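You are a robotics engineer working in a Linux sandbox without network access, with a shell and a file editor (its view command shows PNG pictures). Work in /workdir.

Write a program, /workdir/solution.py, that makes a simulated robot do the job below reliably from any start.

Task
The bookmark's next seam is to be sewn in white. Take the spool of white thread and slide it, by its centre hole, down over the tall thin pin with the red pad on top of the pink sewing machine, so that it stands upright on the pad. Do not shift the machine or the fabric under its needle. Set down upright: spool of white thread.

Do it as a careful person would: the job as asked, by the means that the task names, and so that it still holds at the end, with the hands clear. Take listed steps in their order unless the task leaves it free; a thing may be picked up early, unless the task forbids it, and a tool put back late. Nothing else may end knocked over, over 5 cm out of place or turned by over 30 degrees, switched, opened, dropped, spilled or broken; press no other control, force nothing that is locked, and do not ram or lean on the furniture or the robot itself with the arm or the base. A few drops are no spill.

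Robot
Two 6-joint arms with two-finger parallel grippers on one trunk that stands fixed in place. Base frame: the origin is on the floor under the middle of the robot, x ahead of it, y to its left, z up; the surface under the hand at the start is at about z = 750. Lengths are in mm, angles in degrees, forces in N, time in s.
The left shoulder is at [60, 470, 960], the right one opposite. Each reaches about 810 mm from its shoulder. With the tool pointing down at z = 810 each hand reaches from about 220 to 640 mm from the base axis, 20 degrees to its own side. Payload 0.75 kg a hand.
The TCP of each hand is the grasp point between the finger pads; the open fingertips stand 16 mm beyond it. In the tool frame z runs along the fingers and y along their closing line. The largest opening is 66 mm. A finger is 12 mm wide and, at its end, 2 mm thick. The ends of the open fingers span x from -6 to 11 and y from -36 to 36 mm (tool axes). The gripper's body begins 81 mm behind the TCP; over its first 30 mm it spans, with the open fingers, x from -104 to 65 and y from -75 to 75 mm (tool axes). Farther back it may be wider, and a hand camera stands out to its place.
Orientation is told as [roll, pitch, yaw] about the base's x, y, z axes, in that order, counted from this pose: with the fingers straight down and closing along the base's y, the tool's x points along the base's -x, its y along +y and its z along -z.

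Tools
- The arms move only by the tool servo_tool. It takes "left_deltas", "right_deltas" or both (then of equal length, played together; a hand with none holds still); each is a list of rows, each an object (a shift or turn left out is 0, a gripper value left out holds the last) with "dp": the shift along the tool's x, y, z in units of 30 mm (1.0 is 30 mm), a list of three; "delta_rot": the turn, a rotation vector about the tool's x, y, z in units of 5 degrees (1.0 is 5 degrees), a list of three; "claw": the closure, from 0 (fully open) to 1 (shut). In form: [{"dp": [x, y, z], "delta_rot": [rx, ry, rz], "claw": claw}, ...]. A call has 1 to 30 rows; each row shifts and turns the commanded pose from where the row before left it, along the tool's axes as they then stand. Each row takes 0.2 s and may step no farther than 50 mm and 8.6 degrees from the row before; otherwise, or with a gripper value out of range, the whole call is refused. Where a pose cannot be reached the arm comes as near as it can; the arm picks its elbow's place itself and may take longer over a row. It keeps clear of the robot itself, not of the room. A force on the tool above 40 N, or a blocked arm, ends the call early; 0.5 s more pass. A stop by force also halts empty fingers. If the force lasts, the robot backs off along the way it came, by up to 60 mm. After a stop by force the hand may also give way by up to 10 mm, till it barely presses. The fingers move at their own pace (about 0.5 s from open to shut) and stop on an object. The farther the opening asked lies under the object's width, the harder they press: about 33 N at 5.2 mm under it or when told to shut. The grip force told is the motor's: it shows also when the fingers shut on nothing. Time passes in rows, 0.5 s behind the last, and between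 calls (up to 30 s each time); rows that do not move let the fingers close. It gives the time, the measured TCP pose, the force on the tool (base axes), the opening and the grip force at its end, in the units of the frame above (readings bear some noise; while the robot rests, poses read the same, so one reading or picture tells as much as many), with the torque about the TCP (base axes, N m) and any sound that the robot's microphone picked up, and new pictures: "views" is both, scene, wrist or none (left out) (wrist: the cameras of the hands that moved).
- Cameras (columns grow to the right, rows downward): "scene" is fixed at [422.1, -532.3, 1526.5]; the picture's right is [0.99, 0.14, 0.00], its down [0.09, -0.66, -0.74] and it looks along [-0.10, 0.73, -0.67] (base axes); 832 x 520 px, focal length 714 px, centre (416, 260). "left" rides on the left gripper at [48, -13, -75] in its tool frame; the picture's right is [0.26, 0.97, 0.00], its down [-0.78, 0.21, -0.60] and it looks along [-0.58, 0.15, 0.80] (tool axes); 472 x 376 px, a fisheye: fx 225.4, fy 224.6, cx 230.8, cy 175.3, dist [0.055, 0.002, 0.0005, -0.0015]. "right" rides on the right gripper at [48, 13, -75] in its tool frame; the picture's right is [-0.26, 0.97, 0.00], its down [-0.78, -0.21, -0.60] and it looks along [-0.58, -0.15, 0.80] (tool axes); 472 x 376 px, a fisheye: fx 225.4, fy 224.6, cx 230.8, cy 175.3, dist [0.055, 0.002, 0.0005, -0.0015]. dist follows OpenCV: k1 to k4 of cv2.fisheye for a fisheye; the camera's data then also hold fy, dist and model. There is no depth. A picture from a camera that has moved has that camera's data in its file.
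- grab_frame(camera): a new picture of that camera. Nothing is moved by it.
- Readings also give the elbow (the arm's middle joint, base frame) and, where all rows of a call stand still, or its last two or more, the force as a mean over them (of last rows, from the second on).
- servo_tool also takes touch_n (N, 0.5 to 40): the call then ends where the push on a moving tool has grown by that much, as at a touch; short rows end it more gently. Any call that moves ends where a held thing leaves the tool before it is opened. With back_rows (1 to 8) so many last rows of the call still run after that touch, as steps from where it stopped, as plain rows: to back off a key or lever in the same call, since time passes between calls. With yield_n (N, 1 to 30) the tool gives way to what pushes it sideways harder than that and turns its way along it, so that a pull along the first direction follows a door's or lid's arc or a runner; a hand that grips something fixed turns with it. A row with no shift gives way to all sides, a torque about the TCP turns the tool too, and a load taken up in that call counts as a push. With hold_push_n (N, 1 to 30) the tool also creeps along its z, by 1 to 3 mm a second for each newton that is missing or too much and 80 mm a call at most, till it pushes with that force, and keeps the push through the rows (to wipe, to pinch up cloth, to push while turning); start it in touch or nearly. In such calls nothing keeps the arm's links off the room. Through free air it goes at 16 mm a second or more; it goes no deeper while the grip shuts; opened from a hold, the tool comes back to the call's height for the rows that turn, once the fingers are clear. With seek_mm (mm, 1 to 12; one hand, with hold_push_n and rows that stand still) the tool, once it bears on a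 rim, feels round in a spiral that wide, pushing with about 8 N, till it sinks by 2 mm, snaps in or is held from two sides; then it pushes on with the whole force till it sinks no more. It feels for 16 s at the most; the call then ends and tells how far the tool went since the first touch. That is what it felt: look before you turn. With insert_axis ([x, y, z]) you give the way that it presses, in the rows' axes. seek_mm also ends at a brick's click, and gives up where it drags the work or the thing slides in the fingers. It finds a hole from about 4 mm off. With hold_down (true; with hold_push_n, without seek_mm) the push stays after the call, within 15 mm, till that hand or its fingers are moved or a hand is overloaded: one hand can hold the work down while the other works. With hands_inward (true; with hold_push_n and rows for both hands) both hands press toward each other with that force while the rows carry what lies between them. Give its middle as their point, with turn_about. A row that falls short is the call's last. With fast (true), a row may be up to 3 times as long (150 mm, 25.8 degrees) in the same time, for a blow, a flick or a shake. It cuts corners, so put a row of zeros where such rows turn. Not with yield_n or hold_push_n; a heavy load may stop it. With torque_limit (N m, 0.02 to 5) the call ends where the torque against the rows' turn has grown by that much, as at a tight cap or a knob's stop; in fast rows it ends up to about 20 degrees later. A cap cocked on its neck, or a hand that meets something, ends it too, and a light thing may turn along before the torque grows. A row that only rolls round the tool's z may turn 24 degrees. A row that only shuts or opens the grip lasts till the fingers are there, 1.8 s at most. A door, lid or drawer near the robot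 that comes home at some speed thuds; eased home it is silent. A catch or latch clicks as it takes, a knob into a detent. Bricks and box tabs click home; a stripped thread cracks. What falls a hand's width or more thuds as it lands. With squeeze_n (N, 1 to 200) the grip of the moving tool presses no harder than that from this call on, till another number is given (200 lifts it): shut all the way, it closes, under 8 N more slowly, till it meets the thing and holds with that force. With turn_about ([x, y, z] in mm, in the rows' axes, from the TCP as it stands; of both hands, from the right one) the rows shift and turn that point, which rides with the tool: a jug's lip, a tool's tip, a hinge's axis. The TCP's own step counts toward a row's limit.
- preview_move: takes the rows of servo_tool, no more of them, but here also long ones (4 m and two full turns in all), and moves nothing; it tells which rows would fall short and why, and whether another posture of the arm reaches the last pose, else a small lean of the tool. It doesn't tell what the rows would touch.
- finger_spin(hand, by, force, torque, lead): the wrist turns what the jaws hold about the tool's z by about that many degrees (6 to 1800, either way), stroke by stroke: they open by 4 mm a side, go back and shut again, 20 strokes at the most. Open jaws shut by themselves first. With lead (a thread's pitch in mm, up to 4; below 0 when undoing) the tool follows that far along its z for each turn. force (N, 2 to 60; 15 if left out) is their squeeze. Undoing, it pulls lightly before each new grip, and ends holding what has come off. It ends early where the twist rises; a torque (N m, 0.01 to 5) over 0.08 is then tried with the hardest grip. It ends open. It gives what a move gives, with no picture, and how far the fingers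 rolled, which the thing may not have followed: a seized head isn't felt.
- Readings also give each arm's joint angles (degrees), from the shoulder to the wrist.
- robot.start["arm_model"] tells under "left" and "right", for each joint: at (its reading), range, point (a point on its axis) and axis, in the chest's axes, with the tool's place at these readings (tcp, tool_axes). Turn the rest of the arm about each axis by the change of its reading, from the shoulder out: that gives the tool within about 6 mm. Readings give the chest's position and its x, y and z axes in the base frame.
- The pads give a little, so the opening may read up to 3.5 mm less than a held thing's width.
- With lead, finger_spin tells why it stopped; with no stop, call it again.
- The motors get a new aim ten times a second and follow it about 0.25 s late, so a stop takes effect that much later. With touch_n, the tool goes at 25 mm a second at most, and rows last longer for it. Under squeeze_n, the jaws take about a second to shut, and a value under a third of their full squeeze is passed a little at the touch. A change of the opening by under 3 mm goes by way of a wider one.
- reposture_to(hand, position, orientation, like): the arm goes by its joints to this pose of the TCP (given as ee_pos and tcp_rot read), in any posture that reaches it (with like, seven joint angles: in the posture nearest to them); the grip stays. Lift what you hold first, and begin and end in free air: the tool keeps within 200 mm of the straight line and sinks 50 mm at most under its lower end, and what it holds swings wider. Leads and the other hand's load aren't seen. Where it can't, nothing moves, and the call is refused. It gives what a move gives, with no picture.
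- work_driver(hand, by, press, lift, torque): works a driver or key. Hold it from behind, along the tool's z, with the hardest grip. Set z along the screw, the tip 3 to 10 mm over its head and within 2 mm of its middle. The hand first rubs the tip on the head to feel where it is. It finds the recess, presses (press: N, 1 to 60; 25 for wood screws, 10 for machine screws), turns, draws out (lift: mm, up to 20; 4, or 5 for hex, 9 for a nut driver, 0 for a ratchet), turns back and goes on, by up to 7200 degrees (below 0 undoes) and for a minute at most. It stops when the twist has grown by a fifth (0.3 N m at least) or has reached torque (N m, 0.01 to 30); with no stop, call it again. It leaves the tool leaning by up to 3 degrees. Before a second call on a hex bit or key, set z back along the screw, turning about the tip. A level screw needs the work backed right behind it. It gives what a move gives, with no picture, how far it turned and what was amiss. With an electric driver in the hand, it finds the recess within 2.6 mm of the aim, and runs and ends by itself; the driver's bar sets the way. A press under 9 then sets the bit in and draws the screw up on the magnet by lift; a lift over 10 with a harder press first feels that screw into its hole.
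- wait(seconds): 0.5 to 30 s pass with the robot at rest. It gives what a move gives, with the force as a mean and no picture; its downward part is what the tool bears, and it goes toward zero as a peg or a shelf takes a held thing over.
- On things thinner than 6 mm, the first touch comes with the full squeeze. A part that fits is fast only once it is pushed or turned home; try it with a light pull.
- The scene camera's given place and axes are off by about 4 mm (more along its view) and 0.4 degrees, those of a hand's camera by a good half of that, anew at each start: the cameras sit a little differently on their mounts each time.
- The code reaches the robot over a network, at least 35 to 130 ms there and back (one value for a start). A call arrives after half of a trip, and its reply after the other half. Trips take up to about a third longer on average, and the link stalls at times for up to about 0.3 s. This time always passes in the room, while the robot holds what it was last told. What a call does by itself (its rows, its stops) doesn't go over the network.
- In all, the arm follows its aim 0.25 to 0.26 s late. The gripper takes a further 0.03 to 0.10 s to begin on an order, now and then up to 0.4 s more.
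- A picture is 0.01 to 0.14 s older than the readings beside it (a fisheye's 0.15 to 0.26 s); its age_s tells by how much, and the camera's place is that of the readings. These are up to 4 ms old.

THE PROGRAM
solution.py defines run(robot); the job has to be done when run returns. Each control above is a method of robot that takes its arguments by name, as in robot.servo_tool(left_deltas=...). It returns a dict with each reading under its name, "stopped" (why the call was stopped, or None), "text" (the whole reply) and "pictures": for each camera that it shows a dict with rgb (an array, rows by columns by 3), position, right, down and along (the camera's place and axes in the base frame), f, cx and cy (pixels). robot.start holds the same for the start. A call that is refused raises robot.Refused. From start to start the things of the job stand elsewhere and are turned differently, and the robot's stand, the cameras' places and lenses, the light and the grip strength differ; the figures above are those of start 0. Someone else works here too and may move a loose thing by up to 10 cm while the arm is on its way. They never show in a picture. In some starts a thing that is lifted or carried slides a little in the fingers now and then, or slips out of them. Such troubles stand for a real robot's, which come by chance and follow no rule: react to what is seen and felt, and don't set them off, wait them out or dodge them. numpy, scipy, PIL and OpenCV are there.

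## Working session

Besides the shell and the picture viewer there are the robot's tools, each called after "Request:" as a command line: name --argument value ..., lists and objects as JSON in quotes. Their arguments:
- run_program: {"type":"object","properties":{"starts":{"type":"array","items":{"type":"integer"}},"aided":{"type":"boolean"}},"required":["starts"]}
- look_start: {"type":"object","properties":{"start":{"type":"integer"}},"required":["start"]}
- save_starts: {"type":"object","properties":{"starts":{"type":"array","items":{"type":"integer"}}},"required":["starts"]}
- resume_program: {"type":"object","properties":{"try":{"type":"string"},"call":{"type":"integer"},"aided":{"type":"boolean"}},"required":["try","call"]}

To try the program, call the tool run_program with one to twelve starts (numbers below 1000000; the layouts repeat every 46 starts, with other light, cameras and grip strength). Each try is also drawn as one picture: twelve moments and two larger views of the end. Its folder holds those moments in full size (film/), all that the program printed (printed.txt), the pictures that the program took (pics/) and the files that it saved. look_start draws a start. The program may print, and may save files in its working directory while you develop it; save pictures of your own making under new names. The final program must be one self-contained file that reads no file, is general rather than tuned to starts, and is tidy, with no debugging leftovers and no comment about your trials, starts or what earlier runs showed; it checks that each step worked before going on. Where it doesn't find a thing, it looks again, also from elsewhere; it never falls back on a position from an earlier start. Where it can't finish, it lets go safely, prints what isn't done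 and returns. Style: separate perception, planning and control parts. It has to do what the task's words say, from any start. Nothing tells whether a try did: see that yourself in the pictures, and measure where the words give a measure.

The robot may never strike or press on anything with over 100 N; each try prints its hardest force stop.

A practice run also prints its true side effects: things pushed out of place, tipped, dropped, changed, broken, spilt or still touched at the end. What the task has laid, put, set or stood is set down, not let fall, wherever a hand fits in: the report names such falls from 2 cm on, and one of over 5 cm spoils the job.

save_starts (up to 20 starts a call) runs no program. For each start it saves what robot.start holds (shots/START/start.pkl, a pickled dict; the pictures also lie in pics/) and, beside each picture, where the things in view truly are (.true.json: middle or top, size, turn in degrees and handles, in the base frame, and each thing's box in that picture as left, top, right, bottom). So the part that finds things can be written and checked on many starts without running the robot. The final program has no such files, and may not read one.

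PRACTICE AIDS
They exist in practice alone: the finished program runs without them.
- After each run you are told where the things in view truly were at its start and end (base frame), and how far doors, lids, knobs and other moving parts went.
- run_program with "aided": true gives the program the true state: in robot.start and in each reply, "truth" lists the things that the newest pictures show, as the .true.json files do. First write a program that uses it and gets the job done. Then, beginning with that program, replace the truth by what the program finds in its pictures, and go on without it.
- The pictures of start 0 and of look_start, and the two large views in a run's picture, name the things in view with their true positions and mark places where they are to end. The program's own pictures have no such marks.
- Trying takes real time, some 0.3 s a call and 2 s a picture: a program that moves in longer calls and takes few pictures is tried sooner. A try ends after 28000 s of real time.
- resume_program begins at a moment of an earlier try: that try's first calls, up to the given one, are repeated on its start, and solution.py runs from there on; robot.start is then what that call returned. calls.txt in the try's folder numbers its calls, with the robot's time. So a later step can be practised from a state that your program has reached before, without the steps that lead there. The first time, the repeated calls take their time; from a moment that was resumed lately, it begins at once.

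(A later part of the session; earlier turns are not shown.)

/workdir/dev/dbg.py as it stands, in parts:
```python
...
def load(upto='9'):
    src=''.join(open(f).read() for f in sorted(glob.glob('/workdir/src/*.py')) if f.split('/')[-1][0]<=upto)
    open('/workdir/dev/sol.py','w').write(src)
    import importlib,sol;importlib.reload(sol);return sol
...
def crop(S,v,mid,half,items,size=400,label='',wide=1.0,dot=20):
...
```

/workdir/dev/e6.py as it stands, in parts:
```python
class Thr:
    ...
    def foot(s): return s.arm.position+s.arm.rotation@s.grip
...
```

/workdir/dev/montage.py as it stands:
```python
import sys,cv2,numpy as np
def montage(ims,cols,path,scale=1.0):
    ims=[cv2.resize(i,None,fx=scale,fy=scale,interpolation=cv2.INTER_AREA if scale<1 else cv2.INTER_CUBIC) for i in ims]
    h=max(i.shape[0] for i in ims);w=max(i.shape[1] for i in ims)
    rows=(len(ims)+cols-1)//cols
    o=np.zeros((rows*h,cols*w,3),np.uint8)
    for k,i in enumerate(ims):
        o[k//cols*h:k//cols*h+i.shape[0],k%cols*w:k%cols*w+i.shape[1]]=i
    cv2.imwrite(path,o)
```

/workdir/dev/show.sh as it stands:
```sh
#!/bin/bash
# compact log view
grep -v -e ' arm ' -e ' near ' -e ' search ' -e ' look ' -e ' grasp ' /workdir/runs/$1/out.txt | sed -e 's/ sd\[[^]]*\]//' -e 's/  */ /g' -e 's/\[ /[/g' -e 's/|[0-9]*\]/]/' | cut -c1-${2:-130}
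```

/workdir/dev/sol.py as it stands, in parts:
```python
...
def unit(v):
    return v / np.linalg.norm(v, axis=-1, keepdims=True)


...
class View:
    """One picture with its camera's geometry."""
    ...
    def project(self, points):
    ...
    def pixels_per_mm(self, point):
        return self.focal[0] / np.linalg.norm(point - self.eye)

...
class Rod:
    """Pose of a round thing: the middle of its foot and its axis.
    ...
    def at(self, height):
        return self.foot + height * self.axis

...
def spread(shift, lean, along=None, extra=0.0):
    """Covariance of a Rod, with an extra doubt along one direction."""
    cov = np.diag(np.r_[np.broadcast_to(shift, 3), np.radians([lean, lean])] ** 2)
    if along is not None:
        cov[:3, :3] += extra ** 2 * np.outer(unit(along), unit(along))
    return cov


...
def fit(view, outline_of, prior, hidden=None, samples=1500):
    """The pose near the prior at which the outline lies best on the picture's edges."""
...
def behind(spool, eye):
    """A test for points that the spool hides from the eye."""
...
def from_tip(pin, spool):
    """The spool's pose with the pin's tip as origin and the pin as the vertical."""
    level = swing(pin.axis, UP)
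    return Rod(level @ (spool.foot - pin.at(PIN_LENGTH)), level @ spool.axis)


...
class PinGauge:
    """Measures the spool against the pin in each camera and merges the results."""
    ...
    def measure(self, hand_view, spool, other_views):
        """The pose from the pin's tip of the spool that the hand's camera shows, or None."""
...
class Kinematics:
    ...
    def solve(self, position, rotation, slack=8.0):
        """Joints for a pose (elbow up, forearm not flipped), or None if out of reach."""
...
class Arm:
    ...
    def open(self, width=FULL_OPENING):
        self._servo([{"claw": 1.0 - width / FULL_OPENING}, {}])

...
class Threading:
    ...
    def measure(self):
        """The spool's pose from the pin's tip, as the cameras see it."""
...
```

```bash
cd /workdir; cat > dev/g1.py <<'E'
# run the gauge on the extracted sequences; dump every camera's sight with the truth
from dbg import *
import os
S=load()
out=[];cur={}
def note(tag,rod,**k):
    t=tag.strip()
    if t in('hand','watch','scene','fused'):
        cur.setdefault(t,[]).append(dict(foot=rod.foot.copy(),axis=rod.axis.copy(),cov=rod.cov,pq=k['pin'].quality if 'pin' in k else None,sq=k['spool'].quality if 'spool' in k else None,
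            eye=(k['view'].eye-k['pin'].at(40)) if 'view' in k else None,chi=k.get('chi'),pushed=k.get('pushed')))
S.note=note
part,parts=int(sys.argv[2]),int(sys.argv[3])
for f in sorted(glob.glob('/workdir/dev/g/*.pkl'))[part::parts]:
    d=pickle.load(open(f,'rb'));n=f.split('/')[-1][:-4]
    if len(d['M'])<3: continue
    sp=S.Rod(*d['room']);g=S.PinGauge(sp.foot,sp)
    for m in d['M']:
        cur.clear();V={k:S.View(p) for k,p in m['pics'].items()}
        off=g.measure(V['hand'],S.Rod(*m['held']),{'watch':V['watch'],'scene':V['scene']})
        out.append(dict(n=n,call=m['call'],true=np.array(m['spool'][0])-m['pin']-40*S.UP,tilt=m['spool'][1],mach=m['mach'],**{k:list(v) for k,v in cur.items()}))
pickle.dump(out,open(f'/workdir/dev/{sys.argv[1]}_{part}.pkl','wb'))
E
cat > dev/g2.py <<'E'
import pickle,glob,sys,numpy as np
np.set_printoptions(suppress=True,precision=2,linewidth=200)
R=sum((pickle.load(open(f,'rb')) for f in sorted(glob.glob(f'/workdir/dev/{sys.argv[1]}_?.pkl'))),[])
R=[r for r in R if 'fused' in r]
mid=lambda s:s['foot']+21*s['axis']
for name,lo,hi in(('far',12,32),('tip',-4,12),('on',-30,-4)):
    Q=[r for r in R if lo<r['true'][2]-21<=hi and np.linalg.norm(r['true'][:2])<20]
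    e=np.array([mid(r['fused'][0])-r['true'] for r in Q]);h=np.linalg.norm(e[:,:2],axis=1)
    tl=np.array([np.degrees(np.arccos(r['fused'][0]['axis'][2]))-r['tilt'] for r in Q])
    print(name,len(Q),'fused mean',e.mean(0),'sd',e.std(0),'xy p50,90,97,max',np.percentile(h,[50,90,97,100]),'tilt',tl.mean().round(2),tl.std().round(2))
    if len(sys.argv)>2:
      for i in np.argsort(-h)[:4]: print('     ',Q[i]['n'],Q[i]['call'],e[i])
      for c in('hand','watch','scene'):
        E=[]
        for r in Q:
            if c in r:
                s=r[c][0];a=-s['eye']/np.linalg.norm(s['eye']);l=np.cross(a,[0,0,1]);l/=np.linalg.norm(l);u=np.cross(l,a)
                # compare along the ray through the spool's middle
                a=r['true']-s['eye'];a/=np.linalg.norm(a);l=np.cross(a,[0,0,1]);l/=np.linalg.norm(l);u=np.cross(l,a)
                B=np.array([l,u,a]);J=np.c_[np.eye(3),21*np.eye(3)[:,:2]]
                E.append(np.r_[B@(mid(s)-r['true']),np.sqrt(np.diag(B@J@s['cov']@J.T@B.T))])
        E=np.array(E);print('  ',c,len(E),'lat,up,depth mean',E[:,:3].mean(0),'sd',E[:,:3].std(0),'mad',1.48*np.median(abs(E[:,:3]-np.median(E[:,:3],0)),0),'claimed',np.median(E[:,3:],0))
E
cd dev; time (python g1.py a 0 2 & sleep 3; python g1.py a 1 2; wait); python g2.py a v
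```

```text
far 93 fused mean [ 0.17 -0.31  1.79] sd [1.41 1.4  1.47] xy p50,90,97,max [ 1.21  2.33  3.33 12.37] tilt -9.74 37.5
      022_start498 142 [-10.63   6.33   7.27]
      020_start464 80 [-2.7  -5.08  2.19]
      024_start1015 38 [ 0.95 -4.55  5.23]
      022_start470 40 [ 1.49 -2.5   3.89]
   hand 93 lat,up,depth mean [ 0.3   1.77 -1.39] sd [1.32 1.41 2.71] mad [1.32 1.14 2.14] claimed [0.35 0.63 3.12]
   watch 93 lat,up,depth mean [ 0.14  2.54 -0.9 ] sd [1.28 2.46 4.01] mad [1.04 1.16 3.7 ] claimed [0.35 0.37 4.96]
   scene 85 lat,up,depth mean [0.08 0.83 3.48] sd [0.64 0.64 9.44] mad [0.69 0.76 9.23] claimed [ 0.35  0.36 18.56]
tip 96 fused mean [-0.11  0.05  2.15] sd [1.72 1.45 2.19] xy p50,90,97,max [0.99 2.4  6.88 9.82] tilt -6.11 29.57
      022_start498 135 [-8.27  5.3  10.42]
      022_start498 132 [-8.17  5.1  11.09]
      022_start498 120 [-7.49  3.91 10.47]
      022_start498 115 [-5.91  2.95  8.3 ]
   hand 96 lat,up,depth mean [ 0.1   1.67 -1.42] sd [1.08 2.07 2.81] mad [1.25 1.06 1.55] claimed [0.27 0.71 2.57]
   watch 96 lat,up,depth mean [-0.45  2.59 -0.36] sd [3.69 3.03 4.06] mad [0.86 1.26 4.05] claimed [0.32 0.36 4.92]
   scene 86 lat,up,depth mean [0.12 0.68 1.52] sd [ 0.63  0.72 10.34] mad [ 0.67  0.62 10.07] claimed [ 0.35  0.36 18.14]
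on 122 fused mean [-0.02 -0.13  0.98] sd [0.72 0.66 0.73] xy p50,90,97,max [0.76 1.41 1.88 3.1 ] tilt -9.18 37.75
      022_start486 69 [-3.    0.77  1.06]
      024_start1017 71 [ 3.06 -0.03  0.8 ]
      013_start26 113 [-1.95 -1.65  1.15]
      022_start470 69 [ 0.63 -1.93  1.48]
   hand 122 lat,up,depth mean [ 0.03  0.66 -0.35] sd [0.94 0.9  0.77] mad [0.97 0.75 0.72] claimed [0.38 0.59 2.43]
   watch 122 lat,up,depth mean [ 0.14  1.11 -0.1 ] sd [0.84 1.12 3.81] mad [0.8  0.99 4.68] claimed [0.32 0.4  5.03]
   scene 113 lat,up,depth mean [ 0.19  0.58 -2.37] sd [ 0.59  0.57 10.31] mad [0.52 0.55 9.16] claimed [ 0.38  0.36 18.52]
real	3m12.825s
user	5m51.539s
sys	0m1.112s
```

```bash
cd /workdir; dev/show.sh 022_start498 150 | grep -v -e steer -e ' pic ' -e 'lean error' | sed -n 1,75p | cut -c1-150
```

```text
[0] room [465.95 111.48 965.86] lean[-0.22 0.05] pin.q=0.68 heading=91.45
MACHINE ([464.0, 129.0, 879.0], -90.0, 0)
[3] room [465.13 111.95 966.63] lean[-0.22 -0.01] pin.q=0.69 heading=88.53
[4] on pad [463.73 109.16 965.81] lean[-0.32 3.87] spool.q=0.18 miss=3.40 red=0.53
[5] score [230.73 -101.81 748.05] lean[-0. 0.03] score=0.68
[9] score [246.14 -118.09 752.26] lean[-2.77 3.59] score=0.77
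[12] SETBACK the spool is no longer where it was
[17] on pad [463.68 109.09 965.82] lean[-0.28 3.97] spool.q=0.18 miss=3.50 red=0.54
[18] score [230.8 -101.92 747.93] lean[-0.02 0.04] score=0.68
[22] score [242.45 -117.35 747.56] lean[-1.43 3.04] score=0.62
[41] held [234.8 -108.46 786.31] lean[-2.08 2.71] spool.q=0.51 grip=[-8.14 -0.77 24.63] lean=-17.72 TRUE ([234.0, -105.0, 809.0], 0)
[45] held [343.79 -369.71 1104.37] lean[-33.91 -9.74] spool.q=0.47 grip=[-7.5 -1.07 23.98] lean=-17.05 TRUE ([330.0, -368.0, 1122.0], 39)
[46] relay above=[66.96 49.59 61.55 -14.33 57.27 -136.85] spots=[(np.float64(1.1), array([329., 55.])), (np.float64(2.0), array([299., 56.])), (np.flo
[51] held [329.44 57.32 786.18] lean[-0.62 0.4 ] spool.q=0.45 grip=[-7.53 -1.07 24.88] lean=-16.78 TRUE ([327.0, 54.0, 805.0], 3)
[52] lower way=[-0.2 0.4 2.7] load=-0.70
[53] lower way=[0.13 1.12 7.5 ] load=-3.28
[54] lower way=[-0.04 0.08 10.6 ] load=-2.85
[55] lower way=[-0.16 -0.38 11.2 ] load=-0.42
[56] lower way=[-0.26 -0.38 13.4 ] load=0.00
[57] lower way=[0.72 2.63 19.5 ] load=-4.58
[58] lower way=[1.37 1.65 21.9 ] load=-4.50
[59] lower way=[0.25 -1.67 24.3 ] load=-3.50
[60] lower way=[-0.09 -1.1 24.8 ] load=-1.08
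[61] lower way=[-0.09 -0.5 26.3 ] load=0.34
[62] lower way=[0.01 -0.1 27.9 ] load=2.76
[63] lower way=[0.08 0.24 29.3 ] load=3.02
[64] lower way=[0.36 1.68 33.5 ] load=0.28
[65] lower way=[-0.48 0.56 33.8 ] load=0.71
[66] lower way=[-0.58 0.36 33.8 ] load=1.98
[67] lower way=[-0.76 0.32 33.8 ] load=2.24
[68] lower way=[-0.9 0.1 33.8] load=3.50
[69] lower way=[-0.92 -0.66 33.9 ] load=4.76
[78] on pad [465.67 110.91 966.07] lean[-2.74 2.43] spool.q=0.16 miss=0.70 red=0.54
[79] score [320.79 58.27 751.35] lean[0.18 -0.05] score=0.77
[83] score [328.1 52.14 744.55] lean[-1.97 -1.55] score=0.87
[96] held [329.62 53.66 787.42] lean[-1.03 -1.74] spool.q=0.61 grip=[20.7 0.76 15.89] lean=51.10 TRUE ([329.0, 55.0, 812.0], 0)
[100] held [424.29 147.69 1040.14] lean[-0.02 0.42] spool.q=0.61 grip=[19.99 0.49 15.77] lean=51.25 TRUE ([422.0, 150.0, 1065.0], 3)
[103] held [423.8 148.46 1040.03] lean[-0.17 0.33] spool.q=0.60 grip=[20.61 0.75 15.14] lean=51.20 TRUE ([422.0, 150.0, 1065.0], 3)
[105] hand [-52.5 42.27 45.61] lean[3.56 -0.31] pin.q=0.66 spool.q=0.60
[105] watch [-52.77 43.74 42.08] lean[3.85 -0.67] pin.q=0.43 spool.q=0.15 chi=1.66
[105] watch [-53.1 42.94 42.62] lean[2.62 0.94] pin.q=0.43 spool.q=0.15 chi=5.72
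[105] fused [-52.5 42.27 45.61] lean[3.56 -0.31] pushed=[0. 0.] TRUE ([422.0, 150.0, 1065.0], 3)
[108] held [469.4 109.06 1012. ] lean[-9.04 5.5 ] spool.q=0.59 grip=[20.34 0.55 16.04] lean=51.33 TRUE ([465.0, 114.0, 1037.0], 11)
[110] hand [-9.52 4.71 14.51] lean[-3.63 5.72] pin.q=0.48 spool.q=0.59
[110] watch [-2.6 4.78 8.69] lean[-5.82 7.58] pin.q=0.44 spool.q=0.29 chi=5.68
[110] watch [-15.35 11.43 15.47] lean[-5.84 8.35] pin.q=0.44 spool.q=0.23 chi=14.86
[110] fused [-9.52 4.71 14.51] lean[-3.63 5.72] pushed=[0. 0.] TRUE ([465.0, 114.0, 1037.0], 12)
[113] held [475.48 104.07 1015.44] lean[-9.97 4.7 ] spool.q=0.60 grip=[20.86 0.27 15.85] lean=51.15 TRUE ([470.0, 109.0, 1040.0], 11)
[115] hand [-4.8 -0.1 18.51] lean[-5.78 5.62] pin.q=0.48 spool.q=0.60
[115] watch [4.46 -0.39 12.48] lean[-7.3 5.99] pin.q=0.44 spool.q=0.32 chi=5.07
[115] watch [2.19 -2.4 18.6 ] lean[-7.53 7.04] pin.q=0.44 spool.q=0.21 chi=7.69
[115] fused [-4.8 -0.1 18.51] lean[-5.78 5.62] pushed=[0. 0.] TRUE ([471.0, 109.0, 1040.0], 11)
[118] held [478.95 103.34 1016.82] lean[-8.46 3.44] spool.q=0.60 grip=[20.4 0.5 16.09] lean=51.56 TRUE ([474.0, 107.0, 1041.0], 10)
[120] hand [-3.94 -0.17 22.56] lean[-4.21 2.96] pin.q=0.42 spool.q=0.60
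[120] watch [6.77 -2.21 13.62] lean[-6.28 3.67] pin.q=0.48 spool.q=0.34 chi=8.77
[120] watch [4.26 -4.42 20.01] lean[-6.69 4.13] pin.q=0.48 spool.q=0.21 chi=12.42
[120] fused [-3.94 -0.17 22.56] lean[-4.21 2.96] pushed=[0. 0.] TRUE ([474.0, 107.0, 1042.0], 10)
[130] held [482.59 102.89 1005.33] lean[-6.11 1.6 ] spool.q=0.61 grip=[20.6 0.32 15.6 ] lean=53.37 TRUE ([479.0, 106.0, 1030.0], 6)
[132] hand [-0.94 0.51 11.1 ] lean[-0.63 1.6 ] pin.q=0.45 spool.q=0.61
[132] watch [-12.66 8.36 20.23] lean[-3.94 6.47] pin.q=0.45 spool.q=0.25 chi=15.15
[132] watch [-14.28 6.62 16.03] lean[-1.6 3.72] pin.q=0.45 spool.q=0.25 chi=39.13
[132] fused [-0.94 0.51 11.1 ] lean[-0.63 1.6 ] pushed=[0. 0.] TRUE ([479.0, 106.0, 1030.0], 5)
[133] held [482.58 102.88 1004.98] lean[-4.72 0.53] spool.q=0.58 grip=[20.9 0.3 15.77] lean=55.12 TRUE ([479.0, 106.0, 1030.0], 4)
[135] hand [-1.31 0.9 10.42] lean[0.1 1.09] pin.q=0.44 spool.q=0.58
[135] watch [-15.41 2.68 15.77] lean[-4.92 4.48] pin.q=0.47 spool.q=0.23 chi=13.81
[135] watch [-15.04 4.23 15.08] lean[-2.27 3.64] pin.q=0.47 spool.q=0.23 chi=37.93
[135] fused [-1.31 0.9 10.42] lean[0.1 1.09] pushed=[0. 0.] TRUE ([479.0, 106.0, 1030.0], 4)
[140] held [482.35 102.87 1017.72] lean[-3.84 -0.2 ] spool.q=0.59 grip=[20.62 0.26 15. ] lean=56.28 TRUE ([479.0, 106.0, 1042.0], 3)
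[142] hand [-3.82 2.27 20.27] lean[0.54 0.15] pin.q=0.40 spool.q=0.59
[142] watch [7.83 -6.42 15.45] lean[-1.31 0.6 ] pin.q=0.45 spool.q=0.31 chi=7.55
[142] watch [7.8 -6.47 15.56] lean[-1.61 0.26] pin.q=0.45 spool.q=0.32 chi=34.21
[142] fused [-3.82 2.27 20.27] lean[0.54 0.15] pushed=[0. 0.] TRUE ([479.0, 106.0, 1043.0], 3)
[145] held [483.76 103.34 1016.03] lean[-9. 2.61] spool.q=0.60 grip=[20.9 0.28 14.43] lean=56.90 TRUE ([479.0, 108.0, 1040.0], 10)
[147] hand [0.57 2.6 15.29] lean[-3.52 3.66] pin.q=0.61 spool.q=0.60
[147] watch [10.69 -3.38 12.57] lean[-5.13 4.91] pin.q=0.46 spool.q=0.30 chi=4.73
```

```bash
cd /workdir; cat > dev/g3.py <<'E'
from dbg import *
S=load()
SH=[]
def note(tag,rod,**k):
    s=tag
    if rod is not None: s+=f' {rod.foot} lean{np.degrees(rod.axis[:2])}'
    for n,v in k.items():
        if isinstance(v,S.Rod): s+=f' {n}.q={v.quality:.2f}'+(f' {v.foot} {np.degrees(v.axis[:2])}' if n=='pin' else '')
        elif isinstance(v,float): s+=f' {n}={v:.2f}'
        elif n!='view': s+=f' {n}={v}'
    if 'pic' not in tag and SH[-1]['show']: print(s)
    if 'pin' in k and 'spool' in k: SH[-1][tag.strip()]=crop(S,k['view'],k['view'].project(k['pin'].at(30)),52*k['view'].pixels_per_mm(k['pin'].foot),[(S.pin_outline,k['pin']),(S.spool_outline,k['spool'])],330,SH[-1]['n'],dot=14)
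S.note=note
d=pickle.load(open(f'/workdir/dev/g/{sys.argv[1]}.pkl','rb'));sel=[int(x) for x in sys.argv[2].split(',')]
sp=S.Rod(*d['room']);g=S.PinGauge(sp.foot,sp)
for m in d['M']:
    if m['call']>max(sel): break
    V={k:S.View(p) for k,p in m['pics'].items()}
    SH.append({'n':str(m['call']),'show':m['call'] in sel})
    for k,v in V.items(): SH[-1][k]=crop(S,v,v.project(sp.at(30)),70*v.pixels_per_mm(sp.foot),[],330,'-')
    if m['call'] in sel: print('==',m['call'],'TRUE foot~',np.array(m['spool'][0])-m['pin']-61*S.UP,m['spool'][1])
    g.measure(V['hand'],S.Rod(*m['held']),{'watch':V['watch'],'scene':V['scene']})
cv2.imwrite('/workdir/view/g3.png',np.hstack([np.vstack([d[k] for k in('hand','watch','scene')]) for d in SH if d['show']]))
E
cd dev; python g3.py 022_start498 105,110,120,132,147 | cut -c1-140
```

```text
== 105 TRUE foot~ [-50.  40.  35.] 3
  hand [-52.5   42.27  45.61] lean[ 3.56 -0.31] pin.q=0.66 [481.75 105.25 958.5 ] [-3.73  0.64] spool.q=0.60
  watch [-52.77  43.74  42.08] lean[ 3.85 -0.67] pin.q=0.43 [471.02 117.78 960.04] [-2.9   4.77] spool.q=0.15 chi=1.66
  watch [-53.1   42.94  42.62] lean[2.62 0.94] pin.q=0.43 [471.02 117.78 960.04] [-2.9   4.77] spool.q=0.15 chi=5.72
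fused [-52.5   42.27  45.61] lean[ 3.56 -0.31] pushed=[0. 0.]
== 110 TRUE foot~ [-7.  4.  7.] 12
  hand [-9.52  4.71 14.51] lean[-3.63  5.72] pin.q=0.48 [484.09 104.56 958.63] [-5.47 -0.22] spool.q=0.59
  watch [-2.6   4.78  8.69] lean[-5.82  7.58] pin.q=0.44 [470.96 117.75 959.83] [-2.87  4.76] spool.q=0.29 chi=5.68
  watch [-15.35  11.43  15.47] lean[-5.84  8.35] pin.q=0.44 [470.96 117.75 959.83] [-2.87  4.76] spool.q=0.23 chi=14.86
fused [-9.52  4.71 14.51] lean[-3.63  5.72] pushed=[0. 0.]
== 120 TRUE foot~ [ 2. -3. 12.] 10
  hand [-3.94 -0.17 22.56] lean[-4.21  2.96] pin.q=0.42 [487.57 102.99 954.74] [-4.29  0.48] spool.q=0.60
  watch [ 6.77 -2.21 13.62] lean[-6.28  3.67] pin.q=0.48 [471.19 117.43 959.9 ] [-2.87  4.74] spool.q=0.34 chi=8.77
  watch [ 4.26 -4.42 20.01] lean[-6.69  4.13] pin.q=0.48 [471.19 117.43 959.9 ] [-2.87  4.74] spool.q=0.21 chi=12.42
fused [-3.94 -0.17 22.56] lean[-4.21  2.96] pushed=[0. 0.]
== 132 TRUE foot~ [ 7. -4.  0.] 5
  hand [-0.94  0.51 11.1 ] lean[-0.63  1.6 ] pin.q=0.45 [488.42 102.37 954.56] [-5.48 -0.  ] spool.q=0.61
  watch [-12.66   8.36  20.23] lean[-3.94  6.47] pin.q=0.45 [471.02 117.46 960.12] [-2.85  4.74] spool.q=0.25 chi=15.15
  watch [-14.28   6.62  16.03] lean[-1.6   3.72] pin.q=0.45 [471.02 117.46 960.12] [-2.85  4.74] spool.q=0.25 chi=39.13
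fused [-0.94  0.51 11.1 ] lean[-0.63  1.6 ] pushed=[0. 0.]
== 147 TRUE foot~ [ 7. -2. 10.] 10
  hand [ 0.57  2.6  15.29] lean[-3.52  3.66] pin.q=0.61 [488.51 101.76 960.9 ] [-5.51 -1.06] spool.q=0.60
  watch [10.69 -3.38 12.57] lean[-5.13  4.91] pin.q=0.46 [471.21 117.54 960.11] [-2.86  4.72] spool.q=0.30 chi=4.73
  watch [10.5  -3.52 12.69] lean[-5.25  4.58] pin.q=0.46 [471.21 117.54 960.11] [-2.86  4.72] spool.q=0.30 chi=21.32
fused [ 9.9  -4.02 13.05] lean[-5.    4.64] pushed=[0. 0.]
```

View /workdir/view/g3.png

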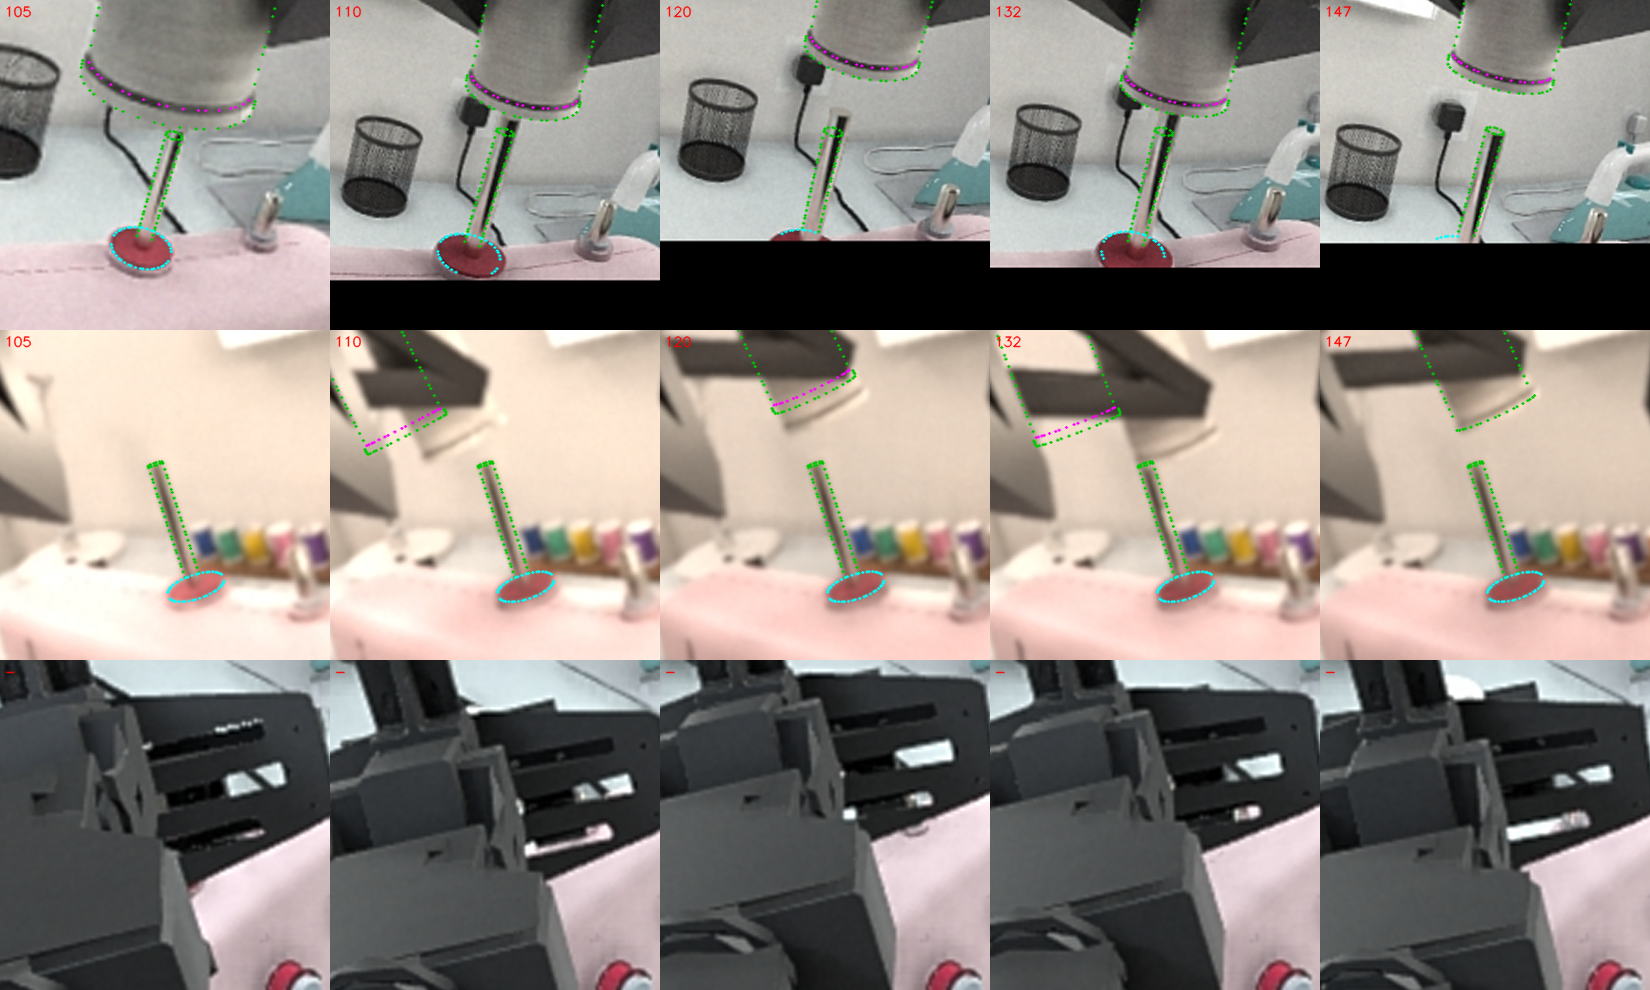

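```bash
cd /workdir; cp -r src old/src_023; cat > dev/g4.py <<'E'
# hand camera alone: variants of the pin fit
from dbg import *
S=load();S.note=lambda *a,**k:None
from multiprocessing import Pool
def one(f):
    d=pickle.load(open(f,'rb'));n=f.split('/')[-1][:-4];out=[]
    if len(d['M'])<3: return out
    for m in d['M']:
        true=np.array(m['spool'][0])-m['pin'];h=true[2]-61
        if not(-4<h<12 and np.linalg.norm(true[:2])<20): continue
        v=S.View(m['pics']['hand']);s=S.Rod(*m['held']);hid=S.behind(s,v.eye)
        rng=np.random.default_rng(m['call'])
        foot=s.at(21)-true+rng.normal(0,1.5,3)
        res={}
        for L in (40.,39.3,38.6):
            S.PIN_LENGTH=L
            best=None
            for ax in ((0,0),(-3,0)):
                a=S.unit(np.r_[np.radians(ax),1])
                p=S.fit(v,S.pin_outline,S.Rod(foot+40*(S.UP-a)*[1,1,0],a,S.spread(3.,3.,foot-v.eye,4.)),hid)
                if best is None or p.quality>best.quality: best=p
            o=S.from_tip(best,s);e=o.at(21)+L*S.UP-true
            a=S.unit(s.at(21)-v.eye);l=S.unit(np.cross(a,S.UP));u=np.cross(l,a)
            res[L]=np.r_[np.array([l,u,a])@e,best.quality,np.degrees(np.arccos(o.axis[2]))-min(m['spool'][1],180-m['spool'][1])]
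        out.append((n,m['call'],res))
    return out
R=sum(Pool(2).map(one,sorted(glob.glob('/workdir/dev/g/*.pkl')),1),[])
for L in R[0][2]:
    E=np.array([r[2][L] for r in R]);print(L,len(E),'lat,up,depth,q,tilt: med',np.median(E,0),'mean',E.mean(0),'sd',E.std(0),'mad',1.48*np.median(abs(E-np.median(E,0)),0))
E
cd dev; time python g4.py
```

```text
40.0 85 lat,up,depth,q,tilt: med [-0.08  0.93 -0.9   0.57 -0.72] mean [-0.01  1.19 -1.32  0.58 -0.5 ] sd [1.19 1.32 2.52 0.06 1.66] mad [1.35 1.05 1.5  0.06 1.5 ]
39.3 85 lat,up,depth,q,tilt: med [-0.18  0.9  -0.92  0.58 -0.23] mean [-0.06  1.08 -0.93  0.58 -0.56] sd [1.11 1.36 2.23 0.06 1.69] mad [1.45 1.07 1.62 0.07 1.75]
38.6 85 lat,up,depth,q,tilt: med [ 0.05  0.66 -0.85  0.57 -0.36] mean [ 0.02  0.9  -0.98  0.58 -0.41] sd [1.14 1.31 2.15 0.06 1.65] mad [1.38 0.88 1.55 0.06 1.93]
real	0m46.611s
user	1m26.862s
sys	0m2.061s
```

```bash
cd /workdir; cat > dev/g5.py <<'E'
from dbg import *
S=load();S.note=lambda *a,**k:None
from multiprocessing import Pool
def one(f):
    d=pickle.load(open(f,'rb'));n=f.split('/')[-1][:-4];out=[]
    if len(d['M'])<3: return out
    for m in d['M']:
        true=np.array(m['spool'][0])-m['pin'];h=true[2]-61
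        if not(1<h<9 and np.linalg.norm(true[:2])<20): continue
        v=S.View(m['pics']['hand']);s=S.Rod(*m['held']);hid=S.behind(s,v.eye)
        foot=s.at(21)-true
        best=None
        for ax in ((0,0),(-3,0)):
            a=S.unit(np.r_[np.radians(ax),1])
            p=S.fit(v,S.pin_outline,S.Rod(foot+40*(S.UP-a)*[1,1,0],a,S.spread(3.,3.,foot-v.eye,4.)),hid)
            if best is None or p.quality>best.quality: best=p
        o=S.from_tip(best,s);e=o.at(21)+40*S.UP-true
        a=S.unit(s.at(21)-v.eye);l=S.unit(np.cross(a,S.UP));u=np.cross(l,a)
        e=np.array([l,u,a])@e
        out.append((e[0],crop(S,v,v.project(best.at(22)),30*v.pixels_per_mm(best.foot),[(S.pin_outline,best),(S.spool_outline,s)],480,f'{n}\n{e.round(1)}',wide=0.5,dot=14)))
        break
    return out
R=sorted(sum(Pool(2).map(one,sorted(glob.glob('/workdir/dev/g/*.pkl')),1),[]),key=lambda r:r[0])
print(np.array([r[0] for r in R]).round(1))
cv2.imwrite('/workdir/view/g5.png',np.vstack([np.hstack([r[1] for r in R[:8]]),np.hstack([r[1] for r in R[-8:]])]))
E
cd dev; python g5.py
```

```text
[-1.9 -1.7 -1.6 -1.4 -1.3 -1.3 -1.2 -1.2 -1.1 -1.  -0.9 -0.9 -0.8 -0.7 -0.6 -0.4 -0.4 -0.4 -0.3 -0.3 -0.1 -0.1  0.   0.   0.2  0.3  0.4  0.5  0.5  0.6  0.6  0.7  0.7  0.8  0.9  0.9  0.9  1.   1.1
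  1.1  1.3  1.4  1.4  1.6  1.6  2.3  5. ]
```

View /workdir/view/g5.png

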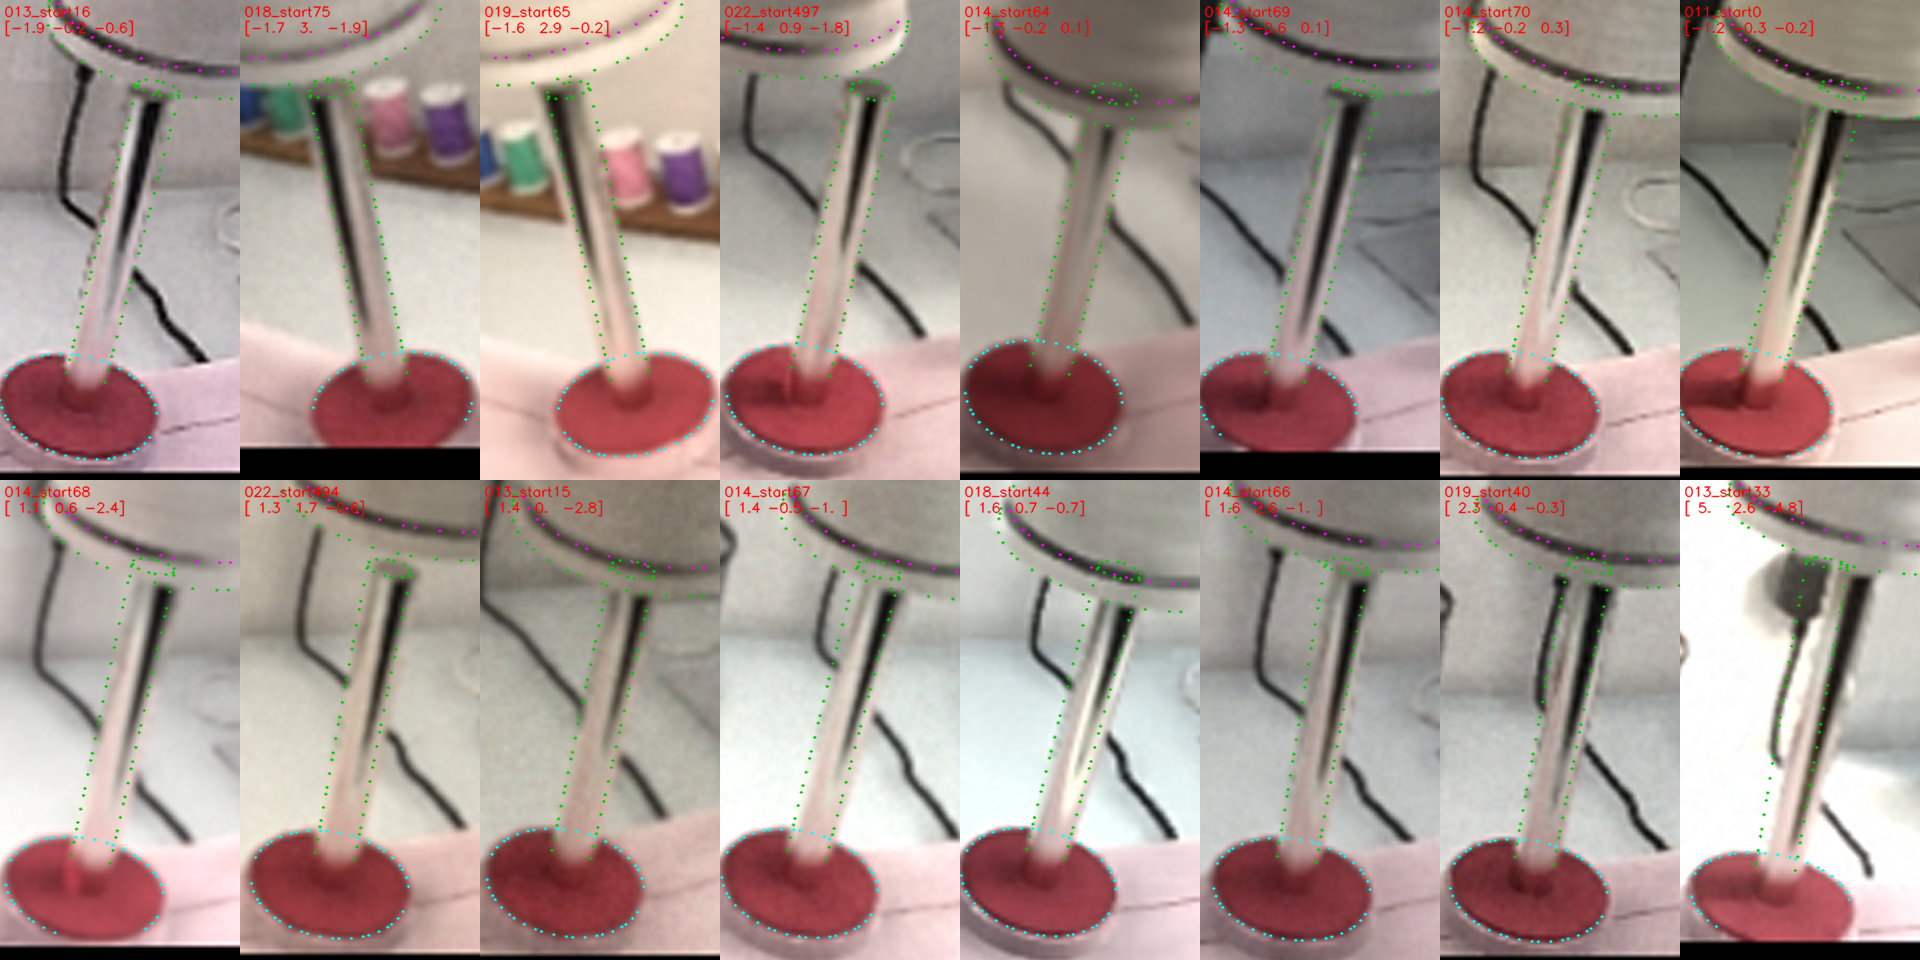

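```bash
cd /workdir; cat > dev/g6.py <<'E'
from dbg import *
from scipy.optimize import minimize
S=load();S.note=lambda *a,**k:None
R=sum((pickle.load(open(f,'rb')) for f in sorted(glob.glob('/workdir/dev/a_?.pkl'))),[])
R=[r for r in R if 'fused' in r and np.linalg.norm(r['true'][:2])<20 and -4<r['true'][2]-21<32 and '498' not in r['n']]
def rod(s,sh,z,l,dep,bias):
    return S.Rod(s['foot']-bias*S.UP,s['axis'],s['cov']+S.spread([sh,sh,z],l,s['eye'],dep),s['sq'])
def fuse(r,p,nu):
    est=[rod(r['hand'][0],*p[0:5])]
    if 'watch' in r and r['watch'][-1]['sq']>0.25: est.append(rod(r['watch'][-1],*p[5:10]))
    if 'scene' in r and r['scene'][-1]['sq']>0.25: est.append(rod(r['scene'][-1],*p[10:15]))
    X=np.array([np.r_[e.foot,e.axis[:2]] for e in est]);I=np.array([np.linalg.inv(e.cov) for e in est]);w=np.ones(len(est))
    for _ in range(4 if nu else 1):
        W=I*w[:,None,None];x=np.linalg.solve(W.sum(0),np.einsum('nij,nj->i',W,X))
        if nu: w=1/(1+np.einsum('ni,nij,nj->n',X-x,I,X-x)/nu)
    return x
def errs(f):
    E=[]
    for r in R:
        x=f(r);ax=S.unit(np.r_[x[3:],np.sqrt(1-x[3:]@x[3:])])
        E.append(np.r_[x[:3]+21*ax-r['true'],np.degrees(np.arccos(ax[2]))-min(r['tilt'],180-r['tilt'])])
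    return np.array(E)
def rep(n,f):
    E=errs(f);h=np.linalg.norm(E[:,:2],axis=1);print(f'{n:28s}',E.mean(0),E.std(0),np.percentile(h,[50,90,97,100]))
rep('now',lambda r:np.r_[r['fused'][0]['foot'],r['fused'][0]['axis'][:2]])
p0=np.array([.6,1.2,1.2,3,1.5, .6,1.2,1.5,0,2.2, .2,.2,.5,0,.7])
for nu in(0,8,3):
    rep(f'floors nu{nu}',lambda r:fuse(r,p0,nu))
p=p0.copy();p[4::5]=0;rep('no bias',lambda r:fuse(r,p,5))
def cost(p):
    E=errs(lambda r:fuse(r,p,5));return np.mean(np.log(1+(E**2@[1,1,.3,.3])/3))+0.004*np.sum((p-p0)**2)
o=minimize(cost,p0,method='L-BFGS-B',options=dict(maxiter=12));print(abs(o.x).reshape(3,5));rep('opt',lambda r:fuse(r,o.x,5))
E
cd dev; time python g6.py
```

```text
now                          [ 0.25 -0.28  1.72 -0.69] [0.76 1.19 1.36 0.94] [1.14 2.24 2.87 5.75]
floors nu0                   [ 0.16 -0.11  0.12 -0.6 ] [0.63 0.94 1.04 0.88] [0.91 1.77 2.29 4.02]
floors nu8                   [ 0.18 -0.11  0.16 -0.63] [0.64 0.92 1.07 0.88] [0.92 1.74 2.3  2.93]
floors nu3                   [ 0.19 -0.12  0.19 -0.65] [0.64 0.91 1.09 0.89] [0.92 1.76 2.32 2.87]
no bias                      [ 0.29 -0.18  1.44 -0.73] [0.63 0.9  1.07 0.87] [0.96 1.73 2.38 2.98]
[[0.95 0.43 1.73 2.91 1.37]
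 [0.68 1.66 1.53 0.   1.93]
 [0.54 0.42 0.26 0.   0.9 ]]
opt                          [ 0.16 -0.04 -0.   -0.64] [0.62 0.84 0.91 0.87] [0.82 1.56 2.26 2.92]
real	0m9.579s
user	0m10.666s
sys	0m0.056s
```

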